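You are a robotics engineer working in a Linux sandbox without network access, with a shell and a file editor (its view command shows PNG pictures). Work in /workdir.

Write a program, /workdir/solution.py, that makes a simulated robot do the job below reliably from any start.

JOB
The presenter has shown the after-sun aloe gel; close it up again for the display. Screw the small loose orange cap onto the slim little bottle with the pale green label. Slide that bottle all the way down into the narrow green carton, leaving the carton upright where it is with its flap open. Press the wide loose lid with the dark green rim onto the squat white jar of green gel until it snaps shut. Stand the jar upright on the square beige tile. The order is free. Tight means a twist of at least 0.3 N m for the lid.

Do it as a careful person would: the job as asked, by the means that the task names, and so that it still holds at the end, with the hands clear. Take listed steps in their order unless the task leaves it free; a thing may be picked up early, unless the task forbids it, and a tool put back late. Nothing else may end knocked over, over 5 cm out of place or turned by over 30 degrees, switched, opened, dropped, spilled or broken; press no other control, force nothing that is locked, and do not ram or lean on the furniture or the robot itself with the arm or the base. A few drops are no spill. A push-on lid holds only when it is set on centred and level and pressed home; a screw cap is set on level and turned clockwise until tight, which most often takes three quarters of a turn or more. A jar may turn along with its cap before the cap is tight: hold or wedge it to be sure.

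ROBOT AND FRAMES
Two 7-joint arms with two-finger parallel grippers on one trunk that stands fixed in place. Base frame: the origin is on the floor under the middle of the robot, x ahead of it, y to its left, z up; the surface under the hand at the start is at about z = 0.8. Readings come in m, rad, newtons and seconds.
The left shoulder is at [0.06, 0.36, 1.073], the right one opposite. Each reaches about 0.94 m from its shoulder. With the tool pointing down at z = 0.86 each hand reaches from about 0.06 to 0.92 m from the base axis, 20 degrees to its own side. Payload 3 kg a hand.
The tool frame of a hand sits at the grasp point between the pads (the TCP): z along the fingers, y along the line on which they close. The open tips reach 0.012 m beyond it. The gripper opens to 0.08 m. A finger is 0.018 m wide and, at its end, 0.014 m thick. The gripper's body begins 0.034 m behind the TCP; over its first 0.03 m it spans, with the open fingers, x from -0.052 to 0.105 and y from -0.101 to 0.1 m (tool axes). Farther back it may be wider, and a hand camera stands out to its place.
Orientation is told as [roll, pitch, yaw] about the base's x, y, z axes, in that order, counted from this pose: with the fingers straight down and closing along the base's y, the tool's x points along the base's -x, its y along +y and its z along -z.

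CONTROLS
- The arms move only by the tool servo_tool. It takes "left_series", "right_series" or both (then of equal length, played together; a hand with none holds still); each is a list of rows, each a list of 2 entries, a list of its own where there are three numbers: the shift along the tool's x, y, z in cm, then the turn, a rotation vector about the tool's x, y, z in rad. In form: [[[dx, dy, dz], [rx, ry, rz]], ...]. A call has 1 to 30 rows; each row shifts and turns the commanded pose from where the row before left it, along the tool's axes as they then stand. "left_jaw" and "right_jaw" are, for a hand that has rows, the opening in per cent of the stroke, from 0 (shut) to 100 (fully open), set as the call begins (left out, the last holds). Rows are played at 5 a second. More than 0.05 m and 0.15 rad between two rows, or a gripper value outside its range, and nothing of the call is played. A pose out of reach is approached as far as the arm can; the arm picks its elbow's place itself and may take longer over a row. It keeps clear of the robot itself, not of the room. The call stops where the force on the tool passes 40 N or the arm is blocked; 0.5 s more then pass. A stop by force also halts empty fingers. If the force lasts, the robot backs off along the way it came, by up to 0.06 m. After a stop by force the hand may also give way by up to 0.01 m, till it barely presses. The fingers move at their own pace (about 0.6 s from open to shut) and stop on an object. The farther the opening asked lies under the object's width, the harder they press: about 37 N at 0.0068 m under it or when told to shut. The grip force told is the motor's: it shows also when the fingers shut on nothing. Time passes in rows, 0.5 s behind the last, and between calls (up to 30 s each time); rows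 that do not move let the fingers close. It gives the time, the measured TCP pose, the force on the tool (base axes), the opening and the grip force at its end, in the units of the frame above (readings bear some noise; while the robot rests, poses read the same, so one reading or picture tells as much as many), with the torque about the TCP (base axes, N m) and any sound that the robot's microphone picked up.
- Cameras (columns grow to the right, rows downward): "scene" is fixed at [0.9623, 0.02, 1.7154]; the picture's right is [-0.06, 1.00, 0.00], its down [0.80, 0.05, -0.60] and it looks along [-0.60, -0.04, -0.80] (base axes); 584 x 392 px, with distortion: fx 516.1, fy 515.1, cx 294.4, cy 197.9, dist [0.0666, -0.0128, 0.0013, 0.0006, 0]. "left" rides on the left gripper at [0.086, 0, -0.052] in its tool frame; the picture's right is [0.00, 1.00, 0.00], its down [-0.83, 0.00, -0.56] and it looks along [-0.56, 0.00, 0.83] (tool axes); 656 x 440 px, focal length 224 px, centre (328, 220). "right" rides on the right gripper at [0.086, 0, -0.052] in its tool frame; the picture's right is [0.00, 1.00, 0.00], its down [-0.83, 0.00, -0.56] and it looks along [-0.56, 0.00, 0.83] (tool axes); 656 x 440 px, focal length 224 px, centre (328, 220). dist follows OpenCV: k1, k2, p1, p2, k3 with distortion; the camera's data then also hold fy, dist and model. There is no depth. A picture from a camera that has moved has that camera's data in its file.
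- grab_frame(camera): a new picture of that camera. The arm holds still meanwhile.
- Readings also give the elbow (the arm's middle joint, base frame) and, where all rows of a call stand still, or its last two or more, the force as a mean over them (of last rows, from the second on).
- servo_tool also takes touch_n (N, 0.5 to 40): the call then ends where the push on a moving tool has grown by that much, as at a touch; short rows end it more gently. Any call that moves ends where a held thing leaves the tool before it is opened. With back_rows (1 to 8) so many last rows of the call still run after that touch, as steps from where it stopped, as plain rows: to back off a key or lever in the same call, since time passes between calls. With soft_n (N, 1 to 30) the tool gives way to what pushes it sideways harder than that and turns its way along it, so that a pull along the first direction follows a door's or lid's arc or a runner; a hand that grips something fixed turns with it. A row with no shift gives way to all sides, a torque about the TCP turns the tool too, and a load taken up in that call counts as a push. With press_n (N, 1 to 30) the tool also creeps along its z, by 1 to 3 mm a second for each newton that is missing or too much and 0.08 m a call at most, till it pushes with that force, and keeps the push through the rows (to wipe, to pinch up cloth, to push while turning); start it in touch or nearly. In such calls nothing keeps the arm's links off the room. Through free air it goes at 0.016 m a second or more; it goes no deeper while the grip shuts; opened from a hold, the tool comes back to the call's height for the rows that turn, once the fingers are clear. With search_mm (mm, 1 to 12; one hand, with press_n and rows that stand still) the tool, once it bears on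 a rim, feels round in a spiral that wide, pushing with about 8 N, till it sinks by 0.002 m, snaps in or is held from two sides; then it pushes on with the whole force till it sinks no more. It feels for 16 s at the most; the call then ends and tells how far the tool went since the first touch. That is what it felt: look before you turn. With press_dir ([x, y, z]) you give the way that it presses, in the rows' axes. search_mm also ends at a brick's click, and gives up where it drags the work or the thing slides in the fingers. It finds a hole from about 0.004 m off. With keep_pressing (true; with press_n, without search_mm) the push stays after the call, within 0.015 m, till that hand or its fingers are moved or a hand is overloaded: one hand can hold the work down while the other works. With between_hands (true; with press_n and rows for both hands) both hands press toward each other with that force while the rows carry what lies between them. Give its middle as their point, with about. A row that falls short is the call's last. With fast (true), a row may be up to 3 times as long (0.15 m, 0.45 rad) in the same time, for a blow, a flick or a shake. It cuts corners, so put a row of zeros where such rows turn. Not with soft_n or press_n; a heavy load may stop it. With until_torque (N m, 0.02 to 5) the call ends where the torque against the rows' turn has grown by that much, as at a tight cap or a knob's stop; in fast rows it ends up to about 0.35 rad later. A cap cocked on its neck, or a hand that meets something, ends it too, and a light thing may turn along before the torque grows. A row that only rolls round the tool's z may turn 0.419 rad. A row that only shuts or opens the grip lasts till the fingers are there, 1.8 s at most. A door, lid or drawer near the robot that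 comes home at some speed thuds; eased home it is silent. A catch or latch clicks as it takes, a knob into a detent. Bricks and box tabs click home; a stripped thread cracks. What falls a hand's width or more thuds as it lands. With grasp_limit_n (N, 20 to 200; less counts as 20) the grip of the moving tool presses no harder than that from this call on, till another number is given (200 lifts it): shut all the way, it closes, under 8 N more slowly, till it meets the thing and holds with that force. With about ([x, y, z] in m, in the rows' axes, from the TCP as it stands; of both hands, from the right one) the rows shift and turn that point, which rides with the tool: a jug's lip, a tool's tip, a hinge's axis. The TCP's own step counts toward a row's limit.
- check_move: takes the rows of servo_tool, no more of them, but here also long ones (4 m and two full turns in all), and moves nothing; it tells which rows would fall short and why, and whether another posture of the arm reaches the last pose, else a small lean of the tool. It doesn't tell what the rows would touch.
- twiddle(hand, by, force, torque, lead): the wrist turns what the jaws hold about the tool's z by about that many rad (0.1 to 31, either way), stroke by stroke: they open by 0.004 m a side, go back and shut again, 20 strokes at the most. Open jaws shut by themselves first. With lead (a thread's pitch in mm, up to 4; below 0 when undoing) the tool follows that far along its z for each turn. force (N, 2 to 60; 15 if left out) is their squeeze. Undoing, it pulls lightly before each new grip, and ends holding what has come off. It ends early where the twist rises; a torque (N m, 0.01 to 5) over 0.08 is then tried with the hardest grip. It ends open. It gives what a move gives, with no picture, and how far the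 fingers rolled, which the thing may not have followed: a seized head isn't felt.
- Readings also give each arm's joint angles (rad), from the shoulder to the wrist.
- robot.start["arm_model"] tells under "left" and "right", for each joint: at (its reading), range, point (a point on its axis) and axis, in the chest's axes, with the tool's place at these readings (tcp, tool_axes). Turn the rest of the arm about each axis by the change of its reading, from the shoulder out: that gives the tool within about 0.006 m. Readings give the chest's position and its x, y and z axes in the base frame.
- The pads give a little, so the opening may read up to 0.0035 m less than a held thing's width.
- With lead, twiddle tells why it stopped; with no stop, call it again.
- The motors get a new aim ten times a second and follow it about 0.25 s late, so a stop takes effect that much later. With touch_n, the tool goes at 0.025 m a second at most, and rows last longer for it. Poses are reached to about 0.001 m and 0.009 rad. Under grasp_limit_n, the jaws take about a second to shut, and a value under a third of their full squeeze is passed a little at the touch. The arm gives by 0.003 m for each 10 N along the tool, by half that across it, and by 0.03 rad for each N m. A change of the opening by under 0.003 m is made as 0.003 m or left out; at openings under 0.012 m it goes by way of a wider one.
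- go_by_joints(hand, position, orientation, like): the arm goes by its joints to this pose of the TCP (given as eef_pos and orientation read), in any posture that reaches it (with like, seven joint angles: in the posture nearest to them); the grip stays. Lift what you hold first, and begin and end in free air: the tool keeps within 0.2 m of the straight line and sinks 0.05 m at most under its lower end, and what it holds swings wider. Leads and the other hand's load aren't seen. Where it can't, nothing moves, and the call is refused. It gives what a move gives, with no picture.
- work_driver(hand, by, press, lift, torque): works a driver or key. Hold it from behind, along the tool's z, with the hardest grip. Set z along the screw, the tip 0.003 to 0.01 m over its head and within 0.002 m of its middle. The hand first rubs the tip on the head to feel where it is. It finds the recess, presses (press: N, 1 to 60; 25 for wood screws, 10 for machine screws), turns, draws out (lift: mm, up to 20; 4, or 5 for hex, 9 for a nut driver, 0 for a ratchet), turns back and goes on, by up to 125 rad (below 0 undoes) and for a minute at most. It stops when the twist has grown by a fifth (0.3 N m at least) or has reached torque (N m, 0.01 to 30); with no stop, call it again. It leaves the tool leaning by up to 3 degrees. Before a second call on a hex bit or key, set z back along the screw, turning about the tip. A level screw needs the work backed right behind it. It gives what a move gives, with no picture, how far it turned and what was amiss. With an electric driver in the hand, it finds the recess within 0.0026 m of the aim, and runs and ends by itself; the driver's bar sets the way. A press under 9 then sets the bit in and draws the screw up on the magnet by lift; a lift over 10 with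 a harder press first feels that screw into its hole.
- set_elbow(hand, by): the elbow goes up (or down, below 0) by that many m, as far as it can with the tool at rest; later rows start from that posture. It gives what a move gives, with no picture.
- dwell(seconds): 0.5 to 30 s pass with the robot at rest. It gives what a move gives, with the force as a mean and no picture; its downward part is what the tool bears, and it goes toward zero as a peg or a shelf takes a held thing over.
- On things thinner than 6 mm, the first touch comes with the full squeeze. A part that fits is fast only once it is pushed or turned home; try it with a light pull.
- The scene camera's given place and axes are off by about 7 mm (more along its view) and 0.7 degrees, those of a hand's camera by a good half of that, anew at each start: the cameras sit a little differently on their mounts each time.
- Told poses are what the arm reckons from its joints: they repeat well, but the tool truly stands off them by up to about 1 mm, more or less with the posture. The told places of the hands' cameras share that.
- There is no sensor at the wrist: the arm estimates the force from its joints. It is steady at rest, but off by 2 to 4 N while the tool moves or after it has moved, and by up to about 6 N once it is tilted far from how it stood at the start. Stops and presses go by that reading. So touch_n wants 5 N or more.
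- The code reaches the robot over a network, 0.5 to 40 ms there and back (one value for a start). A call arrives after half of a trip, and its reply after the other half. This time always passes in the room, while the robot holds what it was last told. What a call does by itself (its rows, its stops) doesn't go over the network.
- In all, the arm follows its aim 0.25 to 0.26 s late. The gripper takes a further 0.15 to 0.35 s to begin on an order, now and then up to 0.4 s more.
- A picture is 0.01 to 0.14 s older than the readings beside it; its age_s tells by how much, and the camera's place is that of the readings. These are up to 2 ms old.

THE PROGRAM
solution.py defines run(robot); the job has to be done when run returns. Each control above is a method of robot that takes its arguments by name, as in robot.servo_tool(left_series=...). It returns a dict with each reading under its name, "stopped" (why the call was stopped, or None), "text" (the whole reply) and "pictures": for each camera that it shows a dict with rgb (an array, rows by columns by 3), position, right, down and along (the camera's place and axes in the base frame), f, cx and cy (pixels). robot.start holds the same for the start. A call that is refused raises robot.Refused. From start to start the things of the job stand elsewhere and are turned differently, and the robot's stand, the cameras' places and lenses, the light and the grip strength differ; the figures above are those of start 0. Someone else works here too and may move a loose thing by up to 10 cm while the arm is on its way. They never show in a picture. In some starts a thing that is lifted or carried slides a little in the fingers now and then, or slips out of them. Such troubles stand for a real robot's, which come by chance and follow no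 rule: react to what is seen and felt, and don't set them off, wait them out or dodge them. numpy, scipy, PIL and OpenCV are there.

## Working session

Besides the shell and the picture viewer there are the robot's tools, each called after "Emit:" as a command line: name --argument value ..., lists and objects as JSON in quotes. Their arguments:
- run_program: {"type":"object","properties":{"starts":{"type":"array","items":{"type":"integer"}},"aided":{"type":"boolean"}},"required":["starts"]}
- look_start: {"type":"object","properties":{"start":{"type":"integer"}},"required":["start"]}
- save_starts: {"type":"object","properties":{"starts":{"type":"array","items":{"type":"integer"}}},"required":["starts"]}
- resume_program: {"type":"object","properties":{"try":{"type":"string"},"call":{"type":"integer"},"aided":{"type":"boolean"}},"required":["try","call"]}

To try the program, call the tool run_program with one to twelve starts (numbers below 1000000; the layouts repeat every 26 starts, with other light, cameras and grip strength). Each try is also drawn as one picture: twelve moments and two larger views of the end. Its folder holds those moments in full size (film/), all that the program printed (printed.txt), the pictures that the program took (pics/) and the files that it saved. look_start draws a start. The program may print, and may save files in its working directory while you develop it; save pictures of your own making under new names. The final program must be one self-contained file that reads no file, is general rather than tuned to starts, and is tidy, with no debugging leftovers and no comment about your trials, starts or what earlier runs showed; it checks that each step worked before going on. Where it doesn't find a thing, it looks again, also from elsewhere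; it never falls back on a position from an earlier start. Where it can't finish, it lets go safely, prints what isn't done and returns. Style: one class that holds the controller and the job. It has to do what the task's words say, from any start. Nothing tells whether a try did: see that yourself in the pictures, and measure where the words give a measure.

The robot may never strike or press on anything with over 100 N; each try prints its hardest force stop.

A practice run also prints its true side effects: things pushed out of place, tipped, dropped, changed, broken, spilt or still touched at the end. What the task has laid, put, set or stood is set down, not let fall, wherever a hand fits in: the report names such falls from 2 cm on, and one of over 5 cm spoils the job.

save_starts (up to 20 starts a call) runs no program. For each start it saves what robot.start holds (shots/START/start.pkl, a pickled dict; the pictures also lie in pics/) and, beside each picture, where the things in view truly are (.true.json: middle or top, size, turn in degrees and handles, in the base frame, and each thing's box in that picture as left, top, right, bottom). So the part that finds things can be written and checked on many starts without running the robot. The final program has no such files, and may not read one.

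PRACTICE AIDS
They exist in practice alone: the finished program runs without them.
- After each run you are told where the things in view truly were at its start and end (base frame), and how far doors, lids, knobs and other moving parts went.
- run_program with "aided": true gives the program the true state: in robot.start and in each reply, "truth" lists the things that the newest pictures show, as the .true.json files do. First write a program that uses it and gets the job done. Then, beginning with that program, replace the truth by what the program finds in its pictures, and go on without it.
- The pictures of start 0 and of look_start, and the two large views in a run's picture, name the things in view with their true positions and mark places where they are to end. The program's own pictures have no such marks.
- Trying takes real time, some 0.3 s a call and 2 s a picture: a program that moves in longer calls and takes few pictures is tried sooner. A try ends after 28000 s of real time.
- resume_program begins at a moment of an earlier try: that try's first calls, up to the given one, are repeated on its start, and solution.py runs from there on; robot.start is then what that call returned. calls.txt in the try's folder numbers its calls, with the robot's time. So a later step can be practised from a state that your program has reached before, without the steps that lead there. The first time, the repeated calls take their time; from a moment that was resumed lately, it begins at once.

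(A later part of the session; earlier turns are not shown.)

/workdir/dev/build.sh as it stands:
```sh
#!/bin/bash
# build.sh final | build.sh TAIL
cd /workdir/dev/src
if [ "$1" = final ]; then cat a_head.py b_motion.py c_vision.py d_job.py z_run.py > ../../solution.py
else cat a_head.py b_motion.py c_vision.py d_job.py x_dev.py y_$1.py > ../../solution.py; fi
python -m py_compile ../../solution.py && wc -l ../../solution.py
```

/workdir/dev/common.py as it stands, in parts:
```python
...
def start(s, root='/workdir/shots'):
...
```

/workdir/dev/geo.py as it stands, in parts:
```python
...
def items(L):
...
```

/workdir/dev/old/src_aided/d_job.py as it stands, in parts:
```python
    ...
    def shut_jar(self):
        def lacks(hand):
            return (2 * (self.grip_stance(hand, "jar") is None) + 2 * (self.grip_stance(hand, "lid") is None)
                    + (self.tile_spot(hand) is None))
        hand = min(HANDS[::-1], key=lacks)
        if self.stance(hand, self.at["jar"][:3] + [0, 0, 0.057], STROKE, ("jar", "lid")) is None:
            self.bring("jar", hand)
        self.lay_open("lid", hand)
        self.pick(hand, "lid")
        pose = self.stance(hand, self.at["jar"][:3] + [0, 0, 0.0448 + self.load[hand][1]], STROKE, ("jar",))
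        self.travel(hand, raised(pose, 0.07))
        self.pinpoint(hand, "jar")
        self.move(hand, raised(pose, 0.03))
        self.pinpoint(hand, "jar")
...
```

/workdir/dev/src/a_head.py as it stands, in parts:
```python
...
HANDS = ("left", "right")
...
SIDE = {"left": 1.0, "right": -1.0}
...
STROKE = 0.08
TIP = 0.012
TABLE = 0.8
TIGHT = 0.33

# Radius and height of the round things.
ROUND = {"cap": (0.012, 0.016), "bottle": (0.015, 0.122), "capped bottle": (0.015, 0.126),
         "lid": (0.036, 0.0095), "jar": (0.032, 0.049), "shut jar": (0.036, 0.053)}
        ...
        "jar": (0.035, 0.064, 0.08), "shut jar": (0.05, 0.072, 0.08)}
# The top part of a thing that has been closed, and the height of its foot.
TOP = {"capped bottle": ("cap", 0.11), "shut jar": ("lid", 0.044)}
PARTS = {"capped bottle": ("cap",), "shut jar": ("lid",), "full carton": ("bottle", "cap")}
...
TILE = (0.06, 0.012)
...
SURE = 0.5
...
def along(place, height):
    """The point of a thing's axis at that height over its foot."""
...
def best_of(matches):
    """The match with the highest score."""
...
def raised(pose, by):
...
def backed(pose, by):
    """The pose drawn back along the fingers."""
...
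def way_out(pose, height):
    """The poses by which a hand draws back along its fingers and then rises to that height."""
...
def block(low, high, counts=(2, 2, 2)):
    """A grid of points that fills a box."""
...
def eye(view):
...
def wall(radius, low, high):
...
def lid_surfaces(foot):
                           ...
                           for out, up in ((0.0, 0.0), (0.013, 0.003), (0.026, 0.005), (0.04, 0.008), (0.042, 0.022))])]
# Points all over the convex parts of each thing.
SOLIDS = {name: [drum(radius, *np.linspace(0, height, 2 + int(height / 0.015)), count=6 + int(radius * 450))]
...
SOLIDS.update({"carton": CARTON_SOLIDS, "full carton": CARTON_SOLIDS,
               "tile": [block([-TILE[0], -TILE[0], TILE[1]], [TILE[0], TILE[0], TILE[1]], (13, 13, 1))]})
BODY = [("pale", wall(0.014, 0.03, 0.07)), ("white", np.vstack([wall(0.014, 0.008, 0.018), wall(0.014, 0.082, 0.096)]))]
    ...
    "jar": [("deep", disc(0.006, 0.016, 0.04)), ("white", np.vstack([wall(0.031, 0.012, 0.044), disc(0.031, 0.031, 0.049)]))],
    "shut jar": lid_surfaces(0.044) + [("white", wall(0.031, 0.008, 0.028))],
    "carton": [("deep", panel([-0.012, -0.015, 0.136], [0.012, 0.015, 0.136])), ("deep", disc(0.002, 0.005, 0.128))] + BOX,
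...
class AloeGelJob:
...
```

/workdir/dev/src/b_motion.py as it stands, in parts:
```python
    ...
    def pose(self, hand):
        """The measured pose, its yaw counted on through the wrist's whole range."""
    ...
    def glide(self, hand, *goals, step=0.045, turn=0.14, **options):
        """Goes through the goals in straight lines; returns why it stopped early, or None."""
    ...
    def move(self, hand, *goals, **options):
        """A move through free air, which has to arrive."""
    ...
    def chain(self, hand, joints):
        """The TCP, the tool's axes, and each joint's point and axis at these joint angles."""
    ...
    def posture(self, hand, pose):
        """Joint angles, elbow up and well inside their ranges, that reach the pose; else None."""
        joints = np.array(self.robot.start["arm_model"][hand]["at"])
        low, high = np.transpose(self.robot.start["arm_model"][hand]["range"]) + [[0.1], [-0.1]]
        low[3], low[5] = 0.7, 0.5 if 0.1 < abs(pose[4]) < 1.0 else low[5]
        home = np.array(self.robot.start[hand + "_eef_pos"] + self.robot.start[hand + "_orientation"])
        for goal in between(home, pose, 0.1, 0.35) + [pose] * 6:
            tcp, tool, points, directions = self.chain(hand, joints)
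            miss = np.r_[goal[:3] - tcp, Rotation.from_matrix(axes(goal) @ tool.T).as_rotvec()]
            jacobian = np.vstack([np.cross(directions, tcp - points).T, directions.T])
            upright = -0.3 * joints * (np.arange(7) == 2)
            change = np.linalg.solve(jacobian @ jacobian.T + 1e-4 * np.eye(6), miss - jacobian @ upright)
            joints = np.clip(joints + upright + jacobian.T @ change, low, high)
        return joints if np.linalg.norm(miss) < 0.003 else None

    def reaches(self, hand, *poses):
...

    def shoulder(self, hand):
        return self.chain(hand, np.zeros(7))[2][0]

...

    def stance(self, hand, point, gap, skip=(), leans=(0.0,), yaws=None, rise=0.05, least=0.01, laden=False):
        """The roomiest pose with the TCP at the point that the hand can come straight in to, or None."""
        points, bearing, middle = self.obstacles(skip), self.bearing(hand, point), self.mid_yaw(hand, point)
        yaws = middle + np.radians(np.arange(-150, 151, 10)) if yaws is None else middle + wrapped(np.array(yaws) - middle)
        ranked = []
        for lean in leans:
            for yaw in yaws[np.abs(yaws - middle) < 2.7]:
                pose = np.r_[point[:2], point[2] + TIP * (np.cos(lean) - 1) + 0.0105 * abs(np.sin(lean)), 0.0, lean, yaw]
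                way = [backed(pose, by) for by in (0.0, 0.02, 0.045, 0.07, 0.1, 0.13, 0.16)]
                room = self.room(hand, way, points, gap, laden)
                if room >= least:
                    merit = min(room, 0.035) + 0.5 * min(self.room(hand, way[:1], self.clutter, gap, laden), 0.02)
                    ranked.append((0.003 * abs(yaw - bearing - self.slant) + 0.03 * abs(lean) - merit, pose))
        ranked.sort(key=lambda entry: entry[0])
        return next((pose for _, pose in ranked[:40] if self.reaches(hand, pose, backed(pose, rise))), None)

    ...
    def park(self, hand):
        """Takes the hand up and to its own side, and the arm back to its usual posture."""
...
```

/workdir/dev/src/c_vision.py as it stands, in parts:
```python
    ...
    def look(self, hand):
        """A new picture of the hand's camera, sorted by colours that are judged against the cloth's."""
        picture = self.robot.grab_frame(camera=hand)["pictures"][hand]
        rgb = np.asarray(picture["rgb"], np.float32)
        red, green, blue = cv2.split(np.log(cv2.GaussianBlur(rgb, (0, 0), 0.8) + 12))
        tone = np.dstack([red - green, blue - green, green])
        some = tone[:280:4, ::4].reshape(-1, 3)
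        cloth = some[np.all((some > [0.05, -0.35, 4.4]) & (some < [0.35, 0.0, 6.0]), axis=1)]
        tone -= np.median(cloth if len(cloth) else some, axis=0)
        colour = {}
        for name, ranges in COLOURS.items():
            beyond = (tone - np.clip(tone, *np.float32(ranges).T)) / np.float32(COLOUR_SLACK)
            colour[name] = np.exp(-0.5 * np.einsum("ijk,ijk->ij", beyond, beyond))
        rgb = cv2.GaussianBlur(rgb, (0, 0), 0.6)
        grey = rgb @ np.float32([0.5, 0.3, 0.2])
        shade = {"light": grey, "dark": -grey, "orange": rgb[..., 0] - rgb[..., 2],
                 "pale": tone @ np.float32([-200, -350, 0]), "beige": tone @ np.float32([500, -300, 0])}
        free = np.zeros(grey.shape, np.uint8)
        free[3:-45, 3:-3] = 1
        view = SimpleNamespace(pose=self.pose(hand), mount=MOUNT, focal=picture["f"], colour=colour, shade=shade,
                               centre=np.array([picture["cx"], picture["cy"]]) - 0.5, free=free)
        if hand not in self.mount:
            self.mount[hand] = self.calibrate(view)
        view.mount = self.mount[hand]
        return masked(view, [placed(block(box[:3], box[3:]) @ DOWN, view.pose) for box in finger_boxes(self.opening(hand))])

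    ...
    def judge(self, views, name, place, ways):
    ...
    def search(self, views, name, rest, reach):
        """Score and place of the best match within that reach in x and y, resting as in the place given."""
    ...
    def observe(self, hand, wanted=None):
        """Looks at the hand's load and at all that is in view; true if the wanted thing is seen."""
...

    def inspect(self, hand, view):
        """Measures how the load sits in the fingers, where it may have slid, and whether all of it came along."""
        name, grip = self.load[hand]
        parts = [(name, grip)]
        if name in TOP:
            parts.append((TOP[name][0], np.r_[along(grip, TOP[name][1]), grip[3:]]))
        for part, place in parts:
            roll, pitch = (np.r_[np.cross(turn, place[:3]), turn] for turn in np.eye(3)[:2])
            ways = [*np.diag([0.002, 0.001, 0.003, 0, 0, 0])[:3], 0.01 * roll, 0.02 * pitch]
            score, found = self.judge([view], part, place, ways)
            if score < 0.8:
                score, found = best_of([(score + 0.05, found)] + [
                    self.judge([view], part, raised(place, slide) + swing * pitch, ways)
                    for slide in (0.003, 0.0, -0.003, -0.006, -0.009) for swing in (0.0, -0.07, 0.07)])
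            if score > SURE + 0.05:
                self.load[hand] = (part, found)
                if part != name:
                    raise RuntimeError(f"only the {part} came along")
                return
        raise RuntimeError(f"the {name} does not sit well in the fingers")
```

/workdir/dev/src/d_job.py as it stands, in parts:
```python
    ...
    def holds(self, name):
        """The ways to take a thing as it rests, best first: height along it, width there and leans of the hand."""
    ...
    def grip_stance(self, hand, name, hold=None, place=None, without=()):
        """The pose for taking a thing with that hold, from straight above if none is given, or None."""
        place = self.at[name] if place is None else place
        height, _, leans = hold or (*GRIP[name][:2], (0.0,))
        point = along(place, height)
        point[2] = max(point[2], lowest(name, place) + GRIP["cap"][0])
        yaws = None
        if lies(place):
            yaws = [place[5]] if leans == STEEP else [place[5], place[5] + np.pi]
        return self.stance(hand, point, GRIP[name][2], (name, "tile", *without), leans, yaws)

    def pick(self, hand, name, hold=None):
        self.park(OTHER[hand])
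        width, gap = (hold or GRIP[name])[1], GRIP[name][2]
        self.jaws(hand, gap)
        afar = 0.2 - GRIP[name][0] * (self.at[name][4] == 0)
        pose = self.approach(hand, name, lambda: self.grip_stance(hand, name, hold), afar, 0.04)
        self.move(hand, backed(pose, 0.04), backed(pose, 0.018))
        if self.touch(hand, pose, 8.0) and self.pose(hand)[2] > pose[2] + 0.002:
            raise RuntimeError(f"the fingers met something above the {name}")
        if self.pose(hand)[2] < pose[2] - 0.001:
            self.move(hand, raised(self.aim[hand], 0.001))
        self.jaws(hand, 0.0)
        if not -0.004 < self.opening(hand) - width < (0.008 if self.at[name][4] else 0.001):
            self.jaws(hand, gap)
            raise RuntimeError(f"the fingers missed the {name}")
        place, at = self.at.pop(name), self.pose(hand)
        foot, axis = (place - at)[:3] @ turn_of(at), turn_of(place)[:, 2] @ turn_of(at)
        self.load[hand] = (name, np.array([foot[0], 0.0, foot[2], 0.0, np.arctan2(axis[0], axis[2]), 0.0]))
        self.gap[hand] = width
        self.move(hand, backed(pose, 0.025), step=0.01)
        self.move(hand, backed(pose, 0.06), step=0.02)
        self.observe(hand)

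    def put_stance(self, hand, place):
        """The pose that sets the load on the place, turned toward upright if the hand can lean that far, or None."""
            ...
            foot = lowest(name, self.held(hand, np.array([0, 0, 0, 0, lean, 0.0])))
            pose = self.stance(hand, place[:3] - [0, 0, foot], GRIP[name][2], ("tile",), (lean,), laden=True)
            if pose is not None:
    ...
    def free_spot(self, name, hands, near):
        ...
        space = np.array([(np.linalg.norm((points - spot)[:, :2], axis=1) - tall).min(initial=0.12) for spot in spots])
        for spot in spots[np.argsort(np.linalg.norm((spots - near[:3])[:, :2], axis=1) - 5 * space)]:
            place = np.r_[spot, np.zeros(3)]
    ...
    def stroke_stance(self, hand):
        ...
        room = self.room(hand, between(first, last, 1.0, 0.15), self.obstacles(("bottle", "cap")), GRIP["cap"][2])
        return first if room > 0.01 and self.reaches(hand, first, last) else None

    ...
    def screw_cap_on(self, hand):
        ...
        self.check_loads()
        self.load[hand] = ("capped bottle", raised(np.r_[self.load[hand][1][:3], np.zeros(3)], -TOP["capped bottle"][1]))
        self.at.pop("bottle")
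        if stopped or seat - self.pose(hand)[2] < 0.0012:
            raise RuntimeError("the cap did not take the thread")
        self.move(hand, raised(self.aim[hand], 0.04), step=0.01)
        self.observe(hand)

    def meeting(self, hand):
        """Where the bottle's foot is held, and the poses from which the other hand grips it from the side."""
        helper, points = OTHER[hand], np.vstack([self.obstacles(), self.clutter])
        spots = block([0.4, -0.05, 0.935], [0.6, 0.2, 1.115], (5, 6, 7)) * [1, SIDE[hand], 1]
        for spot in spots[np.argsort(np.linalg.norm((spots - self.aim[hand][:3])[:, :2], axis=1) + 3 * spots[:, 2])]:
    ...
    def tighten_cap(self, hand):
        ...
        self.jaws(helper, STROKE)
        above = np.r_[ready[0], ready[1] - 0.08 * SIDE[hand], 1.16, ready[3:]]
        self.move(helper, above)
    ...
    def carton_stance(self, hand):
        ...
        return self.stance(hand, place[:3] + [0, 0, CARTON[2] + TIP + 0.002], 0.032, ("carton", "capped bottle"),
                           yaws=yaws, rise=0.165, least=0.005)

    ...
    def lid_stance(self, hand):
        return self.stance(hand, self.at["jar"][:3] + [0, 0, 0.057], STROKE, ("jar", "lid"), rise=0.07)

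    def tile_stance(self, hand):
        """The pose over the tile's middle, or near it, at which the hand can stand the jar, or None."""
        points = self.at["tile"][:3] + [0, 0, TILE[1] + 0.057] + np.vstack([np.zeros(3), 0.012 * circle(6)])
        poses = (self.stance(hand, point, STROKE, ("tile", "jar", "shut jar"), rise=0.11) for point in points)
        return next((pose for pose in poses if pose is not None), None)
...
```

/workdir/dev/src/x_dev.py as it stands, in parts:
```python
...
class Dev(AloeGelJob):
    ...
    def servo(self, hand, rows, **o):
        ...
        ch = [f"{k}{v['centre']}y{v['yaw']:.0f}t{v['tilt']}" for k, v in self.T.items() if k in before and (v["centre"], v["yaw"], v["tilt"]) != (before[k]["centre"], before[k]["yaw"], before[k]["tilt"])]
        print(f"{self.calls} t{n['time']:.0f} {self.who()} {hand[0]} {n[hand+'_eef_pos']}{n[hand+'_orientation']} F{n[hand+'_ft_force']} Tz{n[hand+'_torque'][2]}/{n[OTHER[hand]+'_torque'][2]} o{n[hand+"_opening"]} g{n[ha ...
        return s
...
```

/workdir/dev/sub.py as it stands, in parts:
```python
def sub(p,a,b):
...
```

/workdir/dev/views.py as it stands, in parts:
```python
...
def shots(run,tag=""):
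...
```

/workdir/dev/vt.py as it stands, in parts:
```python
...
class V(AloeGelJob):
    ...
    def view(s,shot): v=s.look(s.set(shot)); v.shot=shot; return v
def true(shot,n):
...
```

View /workdir/dev/v/a.png

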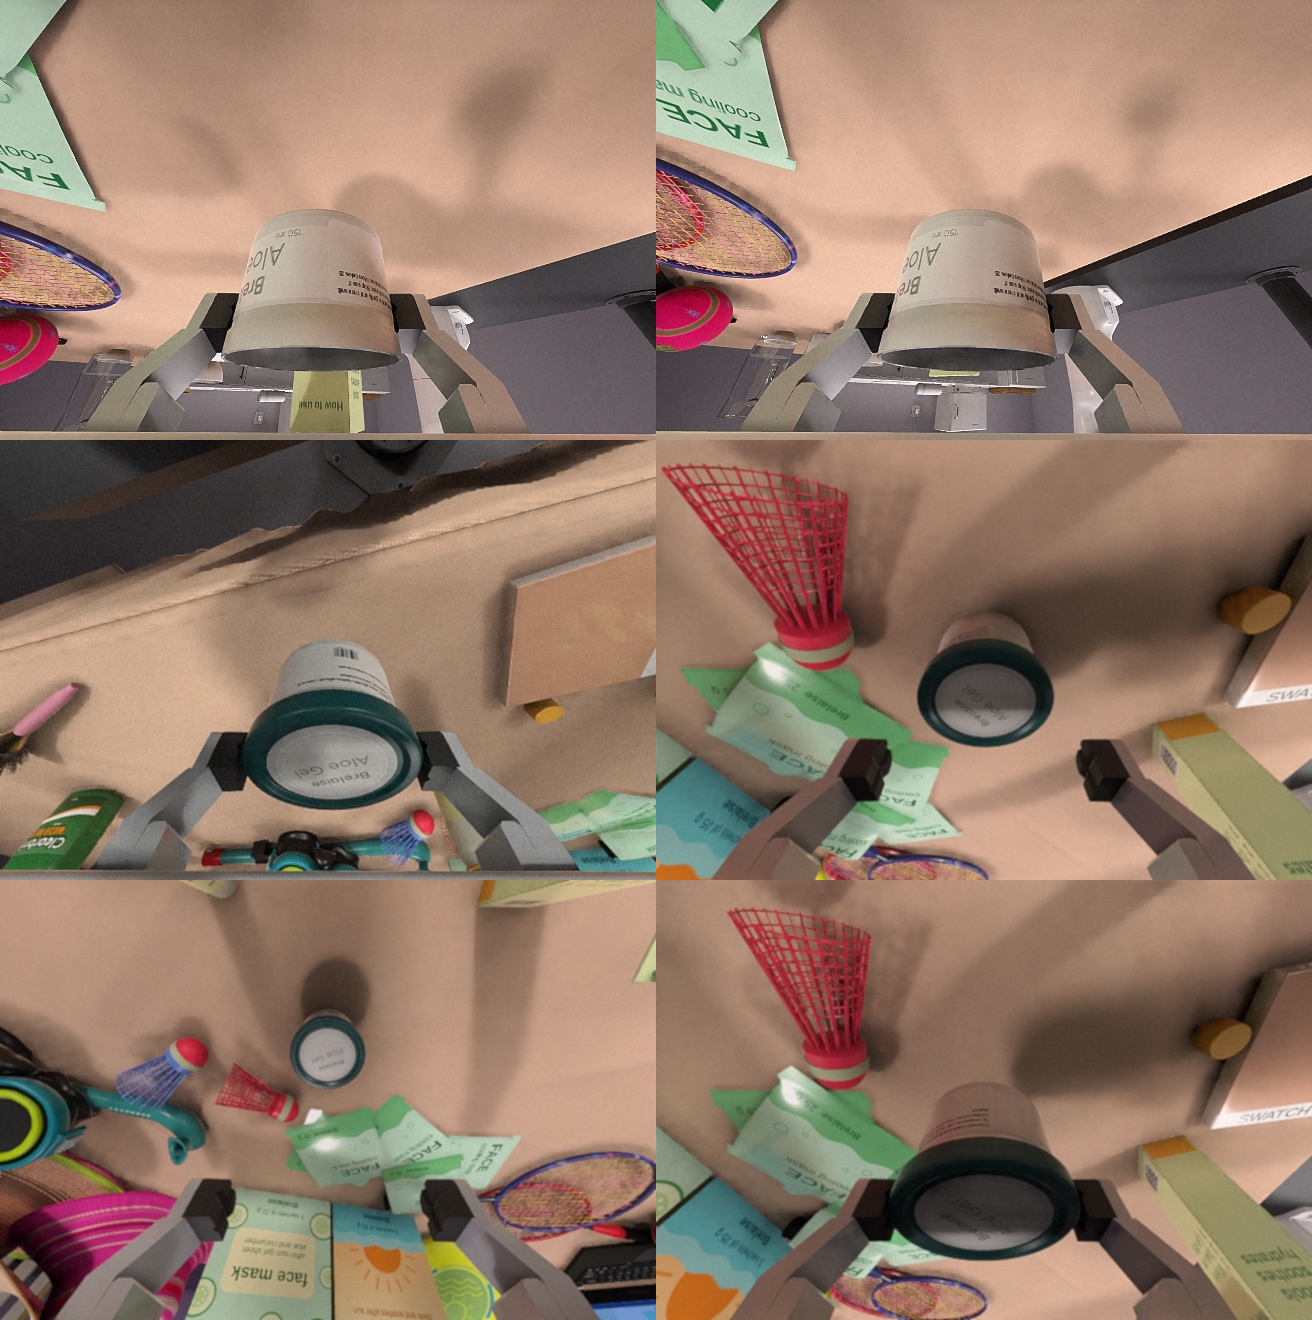

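```bash
cd /workdir/dev && cat > t17.py <<'E'
from vt import *
import pickle
np.set_printoptions(precision=2,suppress=True,linewidth=200)
def load(r,call):
    st=pickle.load(open(f"/workdir/shots/{int(r[-4:])%26}/start.pkl","rb"))
    class R: start=st
    j=AloeGelJob(R()); S=[s for s in json.load(open(f"/workdir/runs/{r}/shots.json")) if s["call"]<=call][-1]
    j.at={k:np.array(v) for k,v in S["at"].items()}; return j,S
j,S=load("018_start2013",157); j.at.pop("jar"); 
print(j.tile_stance("right"), j.tile_stance("left"))
for z in np.arange(.88,1.3,.04): print(round(z,2), j.posture("right",np.array([.533,.266,z,0,0,1.016])), j.posture("right",np.array([.342,-.066,z,0,0,1.6])))
j,S=load("018_start2015",126); print(list(j.at))
for n in("lid","jar"): print(n,j.grip_stance("right",n),j.grip_stance("left",n))
print(j.lid_stance("right"),j.tile_stance("right"),j.tile_stance("left"))
for h in j.holds("jar"): print(h,j.grip_stance("right","jar",h))
for z in np.arange(.88,1.3,.04): print(round(z,2), j.posture("right",np.array([.503,.308,z,0,0,1.0])))
E
python t17.py
```

```text
[ 0.34 -0.06  0.87  0.    0.    0.73] [ 0.34 -0.06  0.87  0.    0.   -1.42]
0.88 [ 0.88  1.02  0.09  0.97 -0.08  1.15 -0.06] [ 0.77 -0.03  0.04  2.71  0.    0.47 -0.8 ]
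0.92 [ 0.88  0.98  0.08  0.95 -0.07  1.22 -0.07] [ 0.77 -0.15  0.04  2.69  0.01  0.6  -0.8 ]
0.96 [ 0.88  0.95  0.08  0.9  -0.07  1.3  -0.07] [ 0.77 -0.25  0.03  2.66  0.01  0.73 -0.8 ]
1.0 [ 0.89  0.94  0.08  0.8  -0.07  1.4  -0.07] [ 0.77 -0.33  0.03  2.62  0.01  0.85 -0.8 ]
1.04 None [ 0.77 -0.39  0.03  2.56  0.01  0.97 -0.81]
1.08 None [ 0.77 -0.44  0.03  2.49  0.01  1.08 -0.81]
1.12 None [ 0.77 -0.47  0.03  2.41  0.01  1.19 -0.81]
1.16 None [ 0.77 -0.48  0.03  2.32  0.01  1.3  -0.81]
1.2 None [ 0.77 -0.48  0.03  2.22  0.01  1.4  -0.81]
1.24 None [ 0.76 -0.47  0.03  2.11  0.01  1.5  -0.81]
1.28 None [ 0.76 -0.45  0.03  1.99  0.01  1.6  -0.81]
['full carton', 'jar', 'lid', 'tile']
lid [ 0.55 -0.04  0.81  0.    0.    0.66] [ 0.55 -0.04  0.81  0.    0.   -0.77]
jar None [ 0.5   0.31  0.84  0.    0.   -0.2 ]
None [ 0.45 -0.36  0.87  0.    0.    0.1 ] None
(0.035, 0.064, (0.0,)) None
(0.035, 0.064, (-0.45, -0.3, -0.15, 0.15, 0.3)) [ 0.5   0.31  0.84  0.   -0.15  0.9 ]
0.88 [ 0.95  1.16  0.09  0.71 -0.09  1.27  0.01]
0.92 None
0.96 None
1.0 None
1.04 None
1.08 None
1.12 None
1.16 None
1.2 None
1.24 None
1.28 None
```

```bash
cd /workdir/dev && cat > src/y_elbow.py <<'E'


def run(robot):
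    s = robot.start
    if "arm_model" not in s: print(list(s))
    j = Dev.__new__(Dev); j.robot = robot; j.now = dict(s); j.heard = ""; j.load = {h: None for h in HANDS}; j.gap = {h: STROKE for h in HANDS}
    j.f = open("out.txt", "w"); j.T = {}; j.calls = 0
    j.aim = {h: j.pose(h) for h in HANDS}
    j.park("left"); j.park("right")
    for x, y, z, pitch, yaw in ((.45, .2, 1.05, -1.45, 1.57), (.45, .05, 1.05, -1.45, 1.57), (.6, .05, 1.05, -1.45, 1.57), (.6, .2, 1.05, -1.45, 1.57), (.4, -.05, 1.05, -1.45, 1.57), (.5, .1, 1.03, -1.45, 1.0), (.5, .1, 1.03, -1.3, 1.0)):
        side = np.array([x, y, z, 0, pitch, yaw]); above = np.array([x, y - .15, 1.2, 0, pitch, yaw])
        for p in (above, backed(side, .07), side):
            st = j.glide("right", p)
            q = j.posture("right", p)
            print(np.round(p, 2), st, np.round(j.pose("right")[:3], 3), "elbow", j.now["right_elbow"], j.now["right_joint angles"], None if q is None else (np.round(j.chain("right", q)[2][3], 2), np.round(q, 2)), "wrist", np.round(j.chain("right", np.array(j.now["right_joint angles"]))[2][4], 2))
        j.glide("right", above); j.park("right")
E
./build.sh elbow
```

```text
1164 ../../solution.py
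```

Emit:
run_program --starts '[2017]' --aided true

```text
start 2017: the program ran to its end; ended at 108 s after 37 calls; force stops 0; side effects: none; picture: runs/019_start2017/film.png
truly, at the start (base frame, m): aloe gel bottle middle [0.557, 0.206, 0.861], turned -82.0 degrees; gel carton top [0.407, -0.034, 0.802], turned 65.0 degrees; aloe gel jar middle [0.532, 0.073, 0.825], turned 27.0 degrees; swatch tile middle [0.395, -0.38, 0.806], turned 39.0 degrees; blue shuttlecock middle [0.705, -0.268, 0.821], turned 25.0 degrees; pink shuttlecock middle [0.718, -0.166, 0.821], turned -41.0 degrees; diving mask middle [0.767, -0.435, 0.85], turned -90.0 degrees; lid middle [0.43, 0.23, 0.808], turned -90.0 degrees; lid middle [0.6, -0.09, 0.805], turned -90.0 degrees; snorkel middle [0.786, -0.446, 0.824], turned -90.0 degrees; face mask box lid middle [0.954, -0.105, 1.005], turned to -0.0 degrees (shut 0.0, open 170.0); blue badminton racket middle [0.811, 0.284, 0.814], turned 110.0 degrees; gel carton lid middle [0.371, -0.017, 0.94], turned to 170.0 degrees (shut 0.0, open 170.0); gel carton middle [0.407, -0.034, 0.868], turned 65.0 degrees; face mask sachet middle [0.798, -0.04, 0.807]; face mask sachet middle [0.77, 0.152, 0.802]
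truly, at the end (base frame, m): aloe gel bottle middle [0.557, 0.206, 0.861], turned -82.0 degrees; gel carton top [0.407, -0.034, 0.802], turned 65.0 degrees; aloe gel jar middle [0.532, 0.073, 0.825], turned 27.0 degrees; swatch tile middle [0.395, -0.38, 0.806], turned 39.0 degrees; water mist bottle trigger middle [0.53, -0.669, 0.98], turned to -0.0 degrees (shut 0.0, open 20.0); water mist bottle middle [0.53, -0.7, 0.912], turned -90.0 degrees; makeup brush middle [0.37, -0.63, 0.816], turned -70.0 degrees
truly, parts that move: face mask box lid turns from 0 (shut) to 170 (open) degrees: -0 at the start, -0 to -0 on the way, -0 at the end; gel carton lid turns from 0 (shut) to 170 (open) degrees: 170 at the start, 170 to 170 on the way, 170 at the end; gel carton tuck flap turns from 0 (shut) to 80 (open) degrees: 19.5 at the start, 19.5 to 19.5 on the way, 19.5 at the end; water mist bottle trigger turns from 0 (shut) to 20 (open) degrees: -0 at the start, -0 to -0 on the way, -0 at the end; body mask box lid turns from 0 (shut) to 170 (open) degrees: -0 at the start, -0 to -0 on the way, -0 at the end
 -0.15  1.26]
[ 0.6   0.13  1.06  0.   -1.45  1.57] None [0.601 0.132 1.06 ] elbow [0.3239, -0.375, 1.265] [2.794, -0.822, -1.972, 1.817, 1.333, 0.539, -2.309] (array([ 0.24, -0.26,  1.32]), array([ 0.5 ,  0.44,  0.06,  1.82,  1.83,  1.05, -2.31])) wrist [ 0.54 -0.07  1.14]
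[ 0.6   0.2   1.05  0.   -1.45  1.57] None [0.601 0.201 1.052] elbow [0.38, -0.368, 1.1401] [2.859, -1.326, -1.691, 1.738, 0.445, 0.152, -1.812] (array([ 0.26, -0.23,  1.3 ]), array([ 0.54,  0.57,  0.14,  1.65,  1.85,  0.93, -2.29])) wrist [ 0.52 -0.    1.1 ]
[ 0.4  -0.2   1.2   0.   -1.45  1.57] None [ 0.4   -0.201  1.201] elbow [0.0239, -0.6722, 1.164] [1.225, -1.407, -1.061, 2.794, 0.323, 0.654, -1.395] (array([-0.05, -0.48,  1.35]), array([ 0.55, -0.73, -0.56,  2.69,  1.18,  1.25, -1.99])) wrist [ 0.31 -0.41  1.21]
[ 0.4  -0.12  1.06  0.   -1.45  1.57] None [ 0.398 -0.121  1.059] elbow [0.1321, -0.671, 1.1409] [1.538, -1.384, -1.447, 2.908, 0.29, 0.265, -1.733] (array([ 0.05, -0.43,  1.39]), array([ 0.74, -0.36, -0.57,  2.77,  1.53,  1.2 , -2.46])) wrist [ 0.31 -0.32  1.1 ]
[ 0.4  -0.05  1.05  0.   -1.45  1.57] None [ 0.399 -0.051  1.05 ] elbow [0.226, -0.636, 1.1271] [1.852, -1.421, -1.491, 2.85, 0.298, 0.009, -1.749] (array([ 0.09, -0.4 ,  1.4 ]), array([ 0.98, -0.27, -0.59,  2.71,  1.75,  1.11, -2.53])) wrist [ 0.31 -0.26  1.09]
[ 0.5  -0.05  1.2   0.   -1.45  1.  ] None [ 0.499 -0.049  1.2  ] elbow [0.212, -0.5451, 1.295] [1.927, -0.881, -1.23, 2.669, -0.01, -0.525, -0.813] None wrist [ 0.33 -0.19  1.17]
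[ 0.46  0.04  1.04  0.   -1.45  1.  ] None [ 0.496 -0.04   1.184] elbow [0.222, -0.5349, 1.296] [1.979, -0.86, -1.3, 2.676, -0.087, -0.574, -0.763] None wrist [ 0.33 -0.19  1.15]
[ 0.5   0.1   1.03  0.   -1.45  1.  ] None [ 0.501 -0.031  1.181] elbow [0.229, -0.5252, 1.2981] [2.023, -0.841, -1.326, 2.648, -0.08, -0.576, -0.761] None wrist [ 0.34 -0.18  1.14]
[ 0.5  -0.05  1.2   0.   -1.3   1.  ] None [ 0.498 -0.052  1.201] elbow [0.1609, -0.5269, 1.3349] [1.728, -0.721, -1.112, 2.651, -0.145, -0.337, -0.538] (array([ 0.22, -0.55,  1.29]), array([ 1.97, -0.96, -1.02,  2.54,  0.91, -0.44, -1.59])) wrist [ 0.34 -0.21  1.18]
[ 0.46  0.04  1.05  0.   -1.3   1.  ] None [ 0.482 -0.012  1.136] elbow [0.2191, -0.4871, 1.3279] [2.061, -0.693, -1.346, 2.681, 0.002, -0.574, -0.7] None wrist [ 0.32 -0.17  1.13]
[ 0.5   0.1   1.03  0.   -1.3   1.  ] None [ 0.488 -0.002  1.13 ] elbow [0.2331, -0.4851, 1.3202] [2.128, -0.723, -1.377, 2.648, 0.065, -0.564, -0.773] None wrist [ 0.32 -0.15  1.13]
```

```bash
cut -c1-250 /workdir/runs/019_start2017/printed.txt | head -16; cd /workdir/dev; cat > t18.py <<'E'
from vt import *
import pickle
np.set_printoptions(precision=2,suppress=True,linewidth=200)
st=pickle.load(open(f"/workdir/shots/15/start.pkl","rb"))
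class R: start=st
j=AloeGelJob(R())
print(j.chain("right",np.array([2.859, -1.326, -1.691, 1.738, 0.445, 0.152, -1.812]))[2])
print(np.array(st["arm_model"]["right"]["range"]).T)
E
python t18.py
```

```text
[ 0.45  0.05  1.2   0.   -1.45  1.57] None [0.45  0.05  1.202] elbow [0.279, -0.5389, 1.2361] [2.178, -1.124, -1.203, 2.452, 0.6, 0.033, -1.618] (array([ 0.08, -0.37,  1.4 ]), array([ 0.84, -0.24, -0.23,  2.34,  1.76,  0.96, -2.15])) wrist [ 0.36 -0.
[ 0.45  0.13  1.06  0.   -1.45  1.57] None [0.45  0.13  1.059] elbow [0.3661, -0.4649, 1.119] [2.552, -1.44, -1.518, 2.374, 0.419, -0.223, -1.84] (array([ 0.15, -0.27,  1.38]), array([ 0.92,  0.13, -0.2 ,  2.26,  2.07,  1.03, -2.47])) wrist [ 0.36 -0
[ 0.45  0.2   1.05  0.   -1.45  1.57] None [0.45  0.199 1.051] elbow [0.3831, -0.395, 1.1091] [2.777, -1.463, -1.553, 2.196, 0.374, -0.269, -1.822] (array([ 0.17, -0.24,  1.36]), array([ 0.83,  0.27, -0.  ,  2.08,  2.13,  0.92, -2.49])) wrist [ 0.36 
[ 0.45 -0.1   1.2   0.   -1.45  1.57] None [ 0.45  -0.1    1.199] elbow [0.142, -0.6292, 1.239] [1.604, -1.145, -1.08, 2.62, 0.641, 0.428, -1.642] (array([ 0.02, -0.42,  1.39]), array([ 0.62, -0.45, -0.37,  2.53,  1.47,  1.18, -2.09])) wrist [ 0.36 -
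[ 0.45 -0.02  1.06  0.   -1.45  1.57] None [ 0.45  -0.02   1.058] elbow [0.267, -0.598, 1.1571] [2.025, -1.333, -1.45, 2.628, 0.632, 0.072, -1.99] (array([ 0.11, -0.34,  1.39]), array([ 0.65, -0.09, -0.24,  2.53,  1.8 ,  1.2 , -2.47])) wrist [ 0.37 -
[ 0.45  0.05  1.05  0.   -1.45  1.57] None [0.45  0.05  1.049] elbow [0.3259, -0.541, 1.1288] [2.286, -1.415, -1.491, 2.52, 0.606, -0.096, -2.009] (array([ 0.13, -0.31,  1.39]), array([ 0.8 ,  0.02, -0.24,  2.42,  1.95,  1.13, -2.5 ])) wrist [ 0.37 -
[ 0.6  -0.1   1.2   0.   -1.45  1.57] None [ 0.6   -0.1    1.199] elbow [0.207, -0.5391, 1.303] [1.899, -0.791, -1.438, 2.11, 0.869, 0.761, -1.857] (array([ 0.15, -0.35,  1.39]), array([ 0.23,  0.03, -0.1 ,  2.06,  1.53,  1.4 , -2.08])) wrist [ 0.52 
[ 0.6  -0.02  1.06  0.   -1.45  1.57] None [ 0.599 -0.019  1.059] elbow [0.2949, -0.5191, 1.2359] [2.251, -1.002, -1.684, 2.122, 0.906, 0.51, -2.138] (array([ 0.22, -0.31,  1.35]), array([ 0.31,  0.28, -0.02,  2.07,  1.69,  1.28, -2.35])) wrist [ 0.5
[ 0.6   0.05  1.05  0.   -1.45  1.57] None [0.6  0.05 1.05] elbow [0.329, -0.4751, 1.2188] [2.454, -1.052, -1.719, 2.021, 0.949, 0.405, -2.176] (array([ 0.23, -0.29,  1.34]), array([ 0.41,  0.35,  0.01,  1.98,  1.78,  1.18, -2.35])) wrist [ 0.53 -0.1
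[ 0.6   0.05  1.2   0.   -1.45  1.57] None [0.601 0.052 1.202] elbow [0.2321, -0.4, 1.3482] [2.44, -0.461, -1.808, 1.904, 1.328, 0.789, -2.026] (array([ 0.18, -0.31,  1.37]), array([ 0.45,  0.15, -0.03,  1.91,  1.67,  1.14, -2.05])) wrist [ 0.52 -0.1
[ 0.6   0.13  1.06  0.   -1.45  1.57] None [0.601 0.132 1.06 ] elbow [0.3239, -0.375, 1.265] [2.794, -0.822, -1.972, 1.817, 1.333, 0.539, -2.309] (array([ 0.24, -0.26,  1.32]), array([ 0.5 ,  0.44,  0.06,  1.82,  1.83,  1.05, -2.31])) wrist [ 0.54 -0
[ 0.6   0.2   1.05  0.   -1.45  1.57] None [0.601 0.201 1.052] elbow [0.38, -0.368, 1.1401] [2.859, -1.326, -1.691, 1.738, 0.445, 0.152, -1.812] (array([ 0.26, -0.23,  1.3 ]), array([ 0.54,  0.57,  0.14,  1.65,  1.85,  0.93, -2.29])) wrist [ 0.52 -0.
[ 0.4  -0.2   1.2   0.   -1.45  1.57] None [ 0.4   -0.201  1.201] elbow [0.0239, -0.6722, 1.164] [1.225, -1.407, -1.061, 2.794, 0.323, 0.654, -1.395] (array([-0.05, -0.48,  1.35]), array([ 0.55, -0.73, -0.56,  2.69,  1.18,  1.25, -1.99])) wrist [ 0.3
[ 0.4  -0.12  1.06  0.   -1.45  1.57] None [ 0.398 -0.121  1.059] elbow [0.1321, -0.671, 1.1409] [1.538, -1.384, -1.447, 2.908, 0.29, 0.265, -1.733] (array([ 0.05, -0.43,  1.39]), array([ 0.74, -0.36, -0.57,  2.77,  1.53,  1.2 , -2.46])) wrist [ 0.31
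[ 0.4  -0.05  1.05  0.   -1.45  1.57] None [ 0.399 -0.051  1.05 ] elbow [0.226, -0.636, 1.1271] [1.852, -1.421, -1.491, 2.85, 0.298, 0.009, -1.749] (array([ 0.09, -0.4 ,  1.4 ]), array([ 0.98, -0.27, -0.59,  2.71,  1.75,  1.11, -2.53])) wrist [ 0.31 
[ 0.5  -0.05  1.2   0.   -1.45  1.  ] None [ 0.499 -0.049  1.2  ] elbow [0.212, -0.5451, 1.295] [1.927, -0.881, -1.23, 2.669, -0.01, -0.525, -0.813] None wrist [ 0.33 -0.19  1.17]
[[ 0.06 -0.36  1.07]
 [ 0.06 -0.36  1.07]
 [ 0.35 -0.45  1.15]
 [ 0.38 -0.37  1.14]
 [ 0.52 -0.    1.1 ]
 [ 0.52 -0.    1.1 ]
 [ 0.6   0.1   1.06]]
[[-2.86 -1.73 -2.86  0.1  -2.86 -0.58 -3.65]
 [ 2.86  1.73  2.86  3.04  2.86  3.12  2.08]]
```

```bash
cd /workdir/dev && cat > t19.py <<'E'
from vt import *
pos=[];neg=[]
for r in sorted(glob.glob("/workdir/runs/018*")+glob.glob("/workdir/runs/017*")+glob.glob("/workdir/runs/016*")):
    j=V(); A=shots(r)
    for s in A[:70]:
        h=s["cam"]
        if h not in j.mount: j.view(s)
        if not s["load"]: continue
        n=s["load"][0]; body={"cap":"bottle","lid":"jar","capped bottle":"bottle","shut jar":"jar"}.get(n)
        if body is None or body not in s["truth"]: continue
        t=true(s,body)
        if np.linalg.norm((t-s["pose"])[:2])>.01 or t[2]>.87: continue
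        place=np.r_[t[:2],.8,0,0,0]
        sc=round(j.search([j.view(s)],body,place,.006)[0],2)
        (pos if n in("cap","lid") else neg).append((body[0],float(sc)))
print("pos",pos); print("neg",neg)
E
python t19.py
```

```text
pos [('b', 0.89), ('j', 0.88), ('b', 0.9), ('j', 0.8), ('j', 0.85), ('b', 0.9), ('b', 0.88), ('j', 0.86), ('b', 0.88), ('j', 0.81), ('b', 0.88), ('j', 0.9), ('b', 0.91), ('j', 0.87), ('b', 0.93), ('j', 0.86), ('b', 0.86), ('j', 0.86), ('b', 0.93), ('j', 0.92), ('j', 0.91), ('b', 0.87), ('j', 0.92), ('b', 0.92), ('j', 0.85), ('b', 0.92), ('j', 0.9), ('b', 0.89), ('j', 0.85)]
neg [('b', 0.08), ('b', 0.12), ('j', 0.25), ('b', 0.04), ('b', 0.07), ('b', 0.05), ('j', 0.17), ('b', 0.05), ('b', 0.01), ('b', 0.04), ('b', 0.08), ('b', 0.03), ('b', 0.07), ('b', 0.03), ('b', 0.06), ('b', 0.07), ('j', 0.32), ('b', 0.04), ('b', 0.02), ('b', 0.01), ('b', 0.03), ('j', 0.21), ('b', 0.07), ('b', 0.05)]
```

```bash
cd /workdir/dev && cat sub.py && cat > e1.py <<'E'
from sub import *
# constants
sub(A,'TABLE = 0.8\n','TABLE = 0.8\nHIGH = 1.12\n')
sub(A,'''# The top part of a thing that has been closed, and the height of its foot.
TOP = {"capped bottle": ("cap", 0.11), "shut jar": ("lid", 0.044)}''','''# The body and the top of a thing that has been closed, and the height of the top's foot.
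CLOSED = {"capped bottle": ("bottle", "cap", 0.11), "shut jar": ("jar", "lid", 0.044)}''')
sub(A,'''# Points all over the convex parts of each thing.''','''# Points all over the convex parts of each thing. The tile's lie within it, as fingers may come close to it.''')
sub(A,'''"tile": [block([-TILE[0], -TILE[0], TILE[1]], [TILE[0], TILE[0], TILE[1]], (13, 13, 1))]})''','''"tile": [block([-0.052, -0.052, 0.001], [0.052, 0.052, 0.001], (13, 13, 1))]})''')
sub(A,'''"shut jar": lid_surfaces(0.044) + [("white", wall(0.031, 0.008, 0.028))],''','''"shut jar": lid_surfaces(0.044) + [("white in any light", wall(0.031, 0.008, 0.028))],''')
# reach
sub(B,'''low, high = np.transpose(self.robot.start["arm_model"][hand]["range"]) + [[0.1], [-0.1]]
        low[3], low[5] = 0.7, 0.5 if 0.1 < abs(pose[4]) < 1.0 else low[5]''','''low, high = np.transpose(self.robot.start["arm_model"][hand]["range"]) + [[0.1], [-0.1]]
        low[3], high[3] = 0.7, high[3] + 0.06
        if 0.1 < abs(pose[4]) < 1.0:
            low[5] = 0.5''')
sub(B,'''    def shoulder(self, hand):''','''    def comes_to(self, hand, pose):
        """Whether the hand reaches the pose all the way in from high up."""
        return self.reaches(hand, *way_out(pose, HIGH)[::-1], backed(pose, 0.05), pose)

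    def shoulder(self, hand):''')
sub(B,'yaws=None, rise=0.05, least','yaws=None, least')
sub(B,'if self.reaches(hand, pose, backed(pose, rise))), None)','if self.comes_to(hand, pose)), None)')
# vision
sub(C,'''        rgb = cv2.GaussianBlur(rgb, (0, 0), 0.6)
''','''        colour["white in any light"] = np.maximum(colour["white"], 0.3)
        rgb = cv2.GaussianBlur(rgb, (0, 0), 0.6)
''')
s=open(C).read(); s=s[:s.index("    def inspect(")]+'''    def inspect(self, hand, view):
        """Measures how the load sits in the fingers, where it may have slid. The open jar shows too little for that."""
        name, grip = self.load[hand]
        if name == "jar":
            return
        roll, pitch = (np.r_[np.cross(turn, grip[:3]), turn] for turn in np.eye(3)[:2])
        ways = [*np.diag([0.002, 0.001, 0.003, 0, 0, 0])[:3], 0.01 * roll, 0.02 * pitch]
        score, found = self.judge([view], name, grip, ways)
        if score < 0.8:
            score, found = best_of([(score + 0.05, found)] + [
                self.judge([view], name, raised(grip, slide) + swing * pitch, ways)
                for slide in (0.003, 0.0, -0.003, -0.006, -0.009) for swing in (0.0, -0.07, 0.07)])
        if score < SURE + 0.05:
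            raise RuntimeError(f"the {name} does not sit well in the fingers")
        self.load[hand] = (name, found)

    def check_whole(self, hand, place):
        """Checks, after a lift by the cap or lid, that the body has not stayed behind at the place."""
        name, grip = self.load[hand]
        body, top, height = CLOSED[name]
        score, found = self.search([self.look(hand)], body, place, 0.006)
        if score > SURE + 0.1:
            self.at[body], self.load[hand] = found, (top, np.r_[along(grip, height), grip[3:]])
            self.made_fast.discard(top)
            raise RuntimeError(f"only the {top} came along")
'''; open(C,"w").write(s)
# job
sub(D,'(name, "tile", *without)','(name, *without)')
sub(D,'''        self.move(hand, backed(pose, 0.06), step=0.02)
        self.observe(hand)''','''        self.move(hand, backed(pose, 0.06), step=0.02)
        if name in CLOSED:
            self.check_whole(hand, place)
        self.observe(hand)''')
sub(D,'GRIP[name][2], ("tile",), (lean,), laden=True)','GRIP[name][2], leans=(lean,), laden=True)')
sub(D,'''        for spot in spots[np.argsort(np.linalg.norm((spots - near[:3])[:, :2], axis=1) - 5 * space)]:''','''        merit = 5 * space - np.linalg.norm((spots - near[:3])[:, :2], axis=1)
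        spots, merit = (values[space > ROUND[name][0] + 0.015] for values in (spots, merit))
        for spot in spots[np.argsort(-merit)]:''')
sub(D,'return first if room > 0.01 and self.reaches(hand, first, last) else None','return first if room > 0.01 and self.comes_to(hand, first) and self.reaches(hand, last) else None')
sub(D,'''-TOP["capped bottle"][1]))
        self.at.pop("bottle")
        if stopped or seat - self.pose(hand)[2] < 0.0012:
            raise RuntimeError("the cap did not take the thread")
        self.move(hand, raised(self.aim[hand], 0.04), step=0.01)
        self.observe(hand)''','''-CLOSED["capped bottle"][2]))
        sunk, place = seat - self.pose(hand)[2], self.at.pop("bottle")
        self.move(hand, raised(self.aim[hand], 0.04), step=0.01)
        self.check_whole(hand, place)
        self.observe(hand)
        if stopped or sunk < 0.0012:
            raise RuntimeError("the cap did not take the thread")''')
sub(D,'spots = block([0.4, -0.05, 0.935], [0.6, 0.2, 1.115], (5, 6, 7))','spots = block([0.45, -0.05, 1.03], [0.6, 0.1, 1.09], (4, 4, 3))')
sub(D,'''        """Where the bottle's foot is held, and the poses from which the other hand grips it from the side."""''','''        """Where the bottle's foot is held, and the poses from which the other hand grips it from the side.

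        It is so high that the level forearm passes over everything on the table."""''')
sub(D,'ready[1] - 0.08 * SIDE[hand], 1.16, ready[3:]]','ready[1] - 0.08 * SIDE[hand], 1.18, ready[3:]]')
sub(D,'yaws=yaws, rise=0.165, least=0.005','yaws=yaws, least=0.005')
sub(D,'("jar", "lid"), rise=0.07)','("jar", "lid"))')
sub(D,'("tile", "jar", "shut jar"), rise=0.11)','("jar", "shut jar"))')
sub(X,'''{np.round(n[hand+"_joint angles"],2).tolist() if self.JOINTS else ""}''','''{("E", n[hand+"_elbow"], np.round(n[hand+"_joint angles"],2).tolist()) if self.JOINTS or abs(n[hand+"_orientation"][1]) > 0.5 else ""}''')
E
python e1.py && ./build.sh plain && grep -n "TOP\b\|rise" src/*.py; ls /workdir/runs | awk -F_start '{print $2%26}' | sort -n | uniq -c | tr '\n' ' '; cat /workdir/shots/0/pics/000_scene.true.json | head -c 900
```

```text
def sub(p,a,b):
    s=open(p).read(); assert s.count(a)==1,(p,a,s.count(a)); open(p,"w").write(s.replace(a,b))
def between(p,a,b,new):
    s=open(p).read(); i=s.index(a); k=s.index(b,i); open(p,"w").write(s[:i]+new+s[k:])
A,B,C,D,X="src/a_head.py","src/b_motion.py","src/c_vision.py","src/d_job.py","src/x_dev.py"
1172 ../../solution.py
src/a_head.py:106:    """The poses by which a hand draws back along its fingers and then rises to that height."""
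      5 0       3 1       3 2       2 3       3 4       4 5       2 6       1 7       3 8       2 9       2 10       2 11       2 12       2 13       2 14       3 15       1 16       1 17       2 18       1 19       1 20       1 21       1 22       1 24       4 25 {"time_s": 0.0, "things": [{"name": "aloe gel bottle", "centre": [0.443, 0.331, 0.861], "size": [0.03, 0.03, 0.122], "yaw": -92.0, "tilt": 0, "foot_top_z": [0.8, 0.922], "box": [453, 228, 484, 272]}, {"name": "gel carton", "top": [0.515, -0.185, 0.802], "size": [0.038, 0.032], "yaw": -111.0}, {"name": "aloe gel jar", "centre": [0.54, 0.054, 0.825], "size": [0.064, 0.064, 0.049], "yaw": -62.0, "tilt": 0, "foot_top_z": [0.8, 0.849], "box": [304, 275, 339, 317]}, {"name": "swatch tile", "centre": [0.542, -0.335, 0.806], "size": [0.12, 0.12, 0.012], "yaw": 140.0, "tilt": 0, "foot_top_z": [0.8, 0.812], "box": [69, 252, 161, 336]}, {"name": "gel carton tuck flap", "centre": [0.569, -0.206, 0.95], "moves": "turns", "axis": [0.36, 0.93, 0.0], "pivot": [0.568, -0.206, 0.944], "now": 19.5, "shut_open": [0.0, 80.0], "box": [156, 265, 177, 276]}, {"name": "gel carton lid", "centre": [0.552, -0.2, 0.
```

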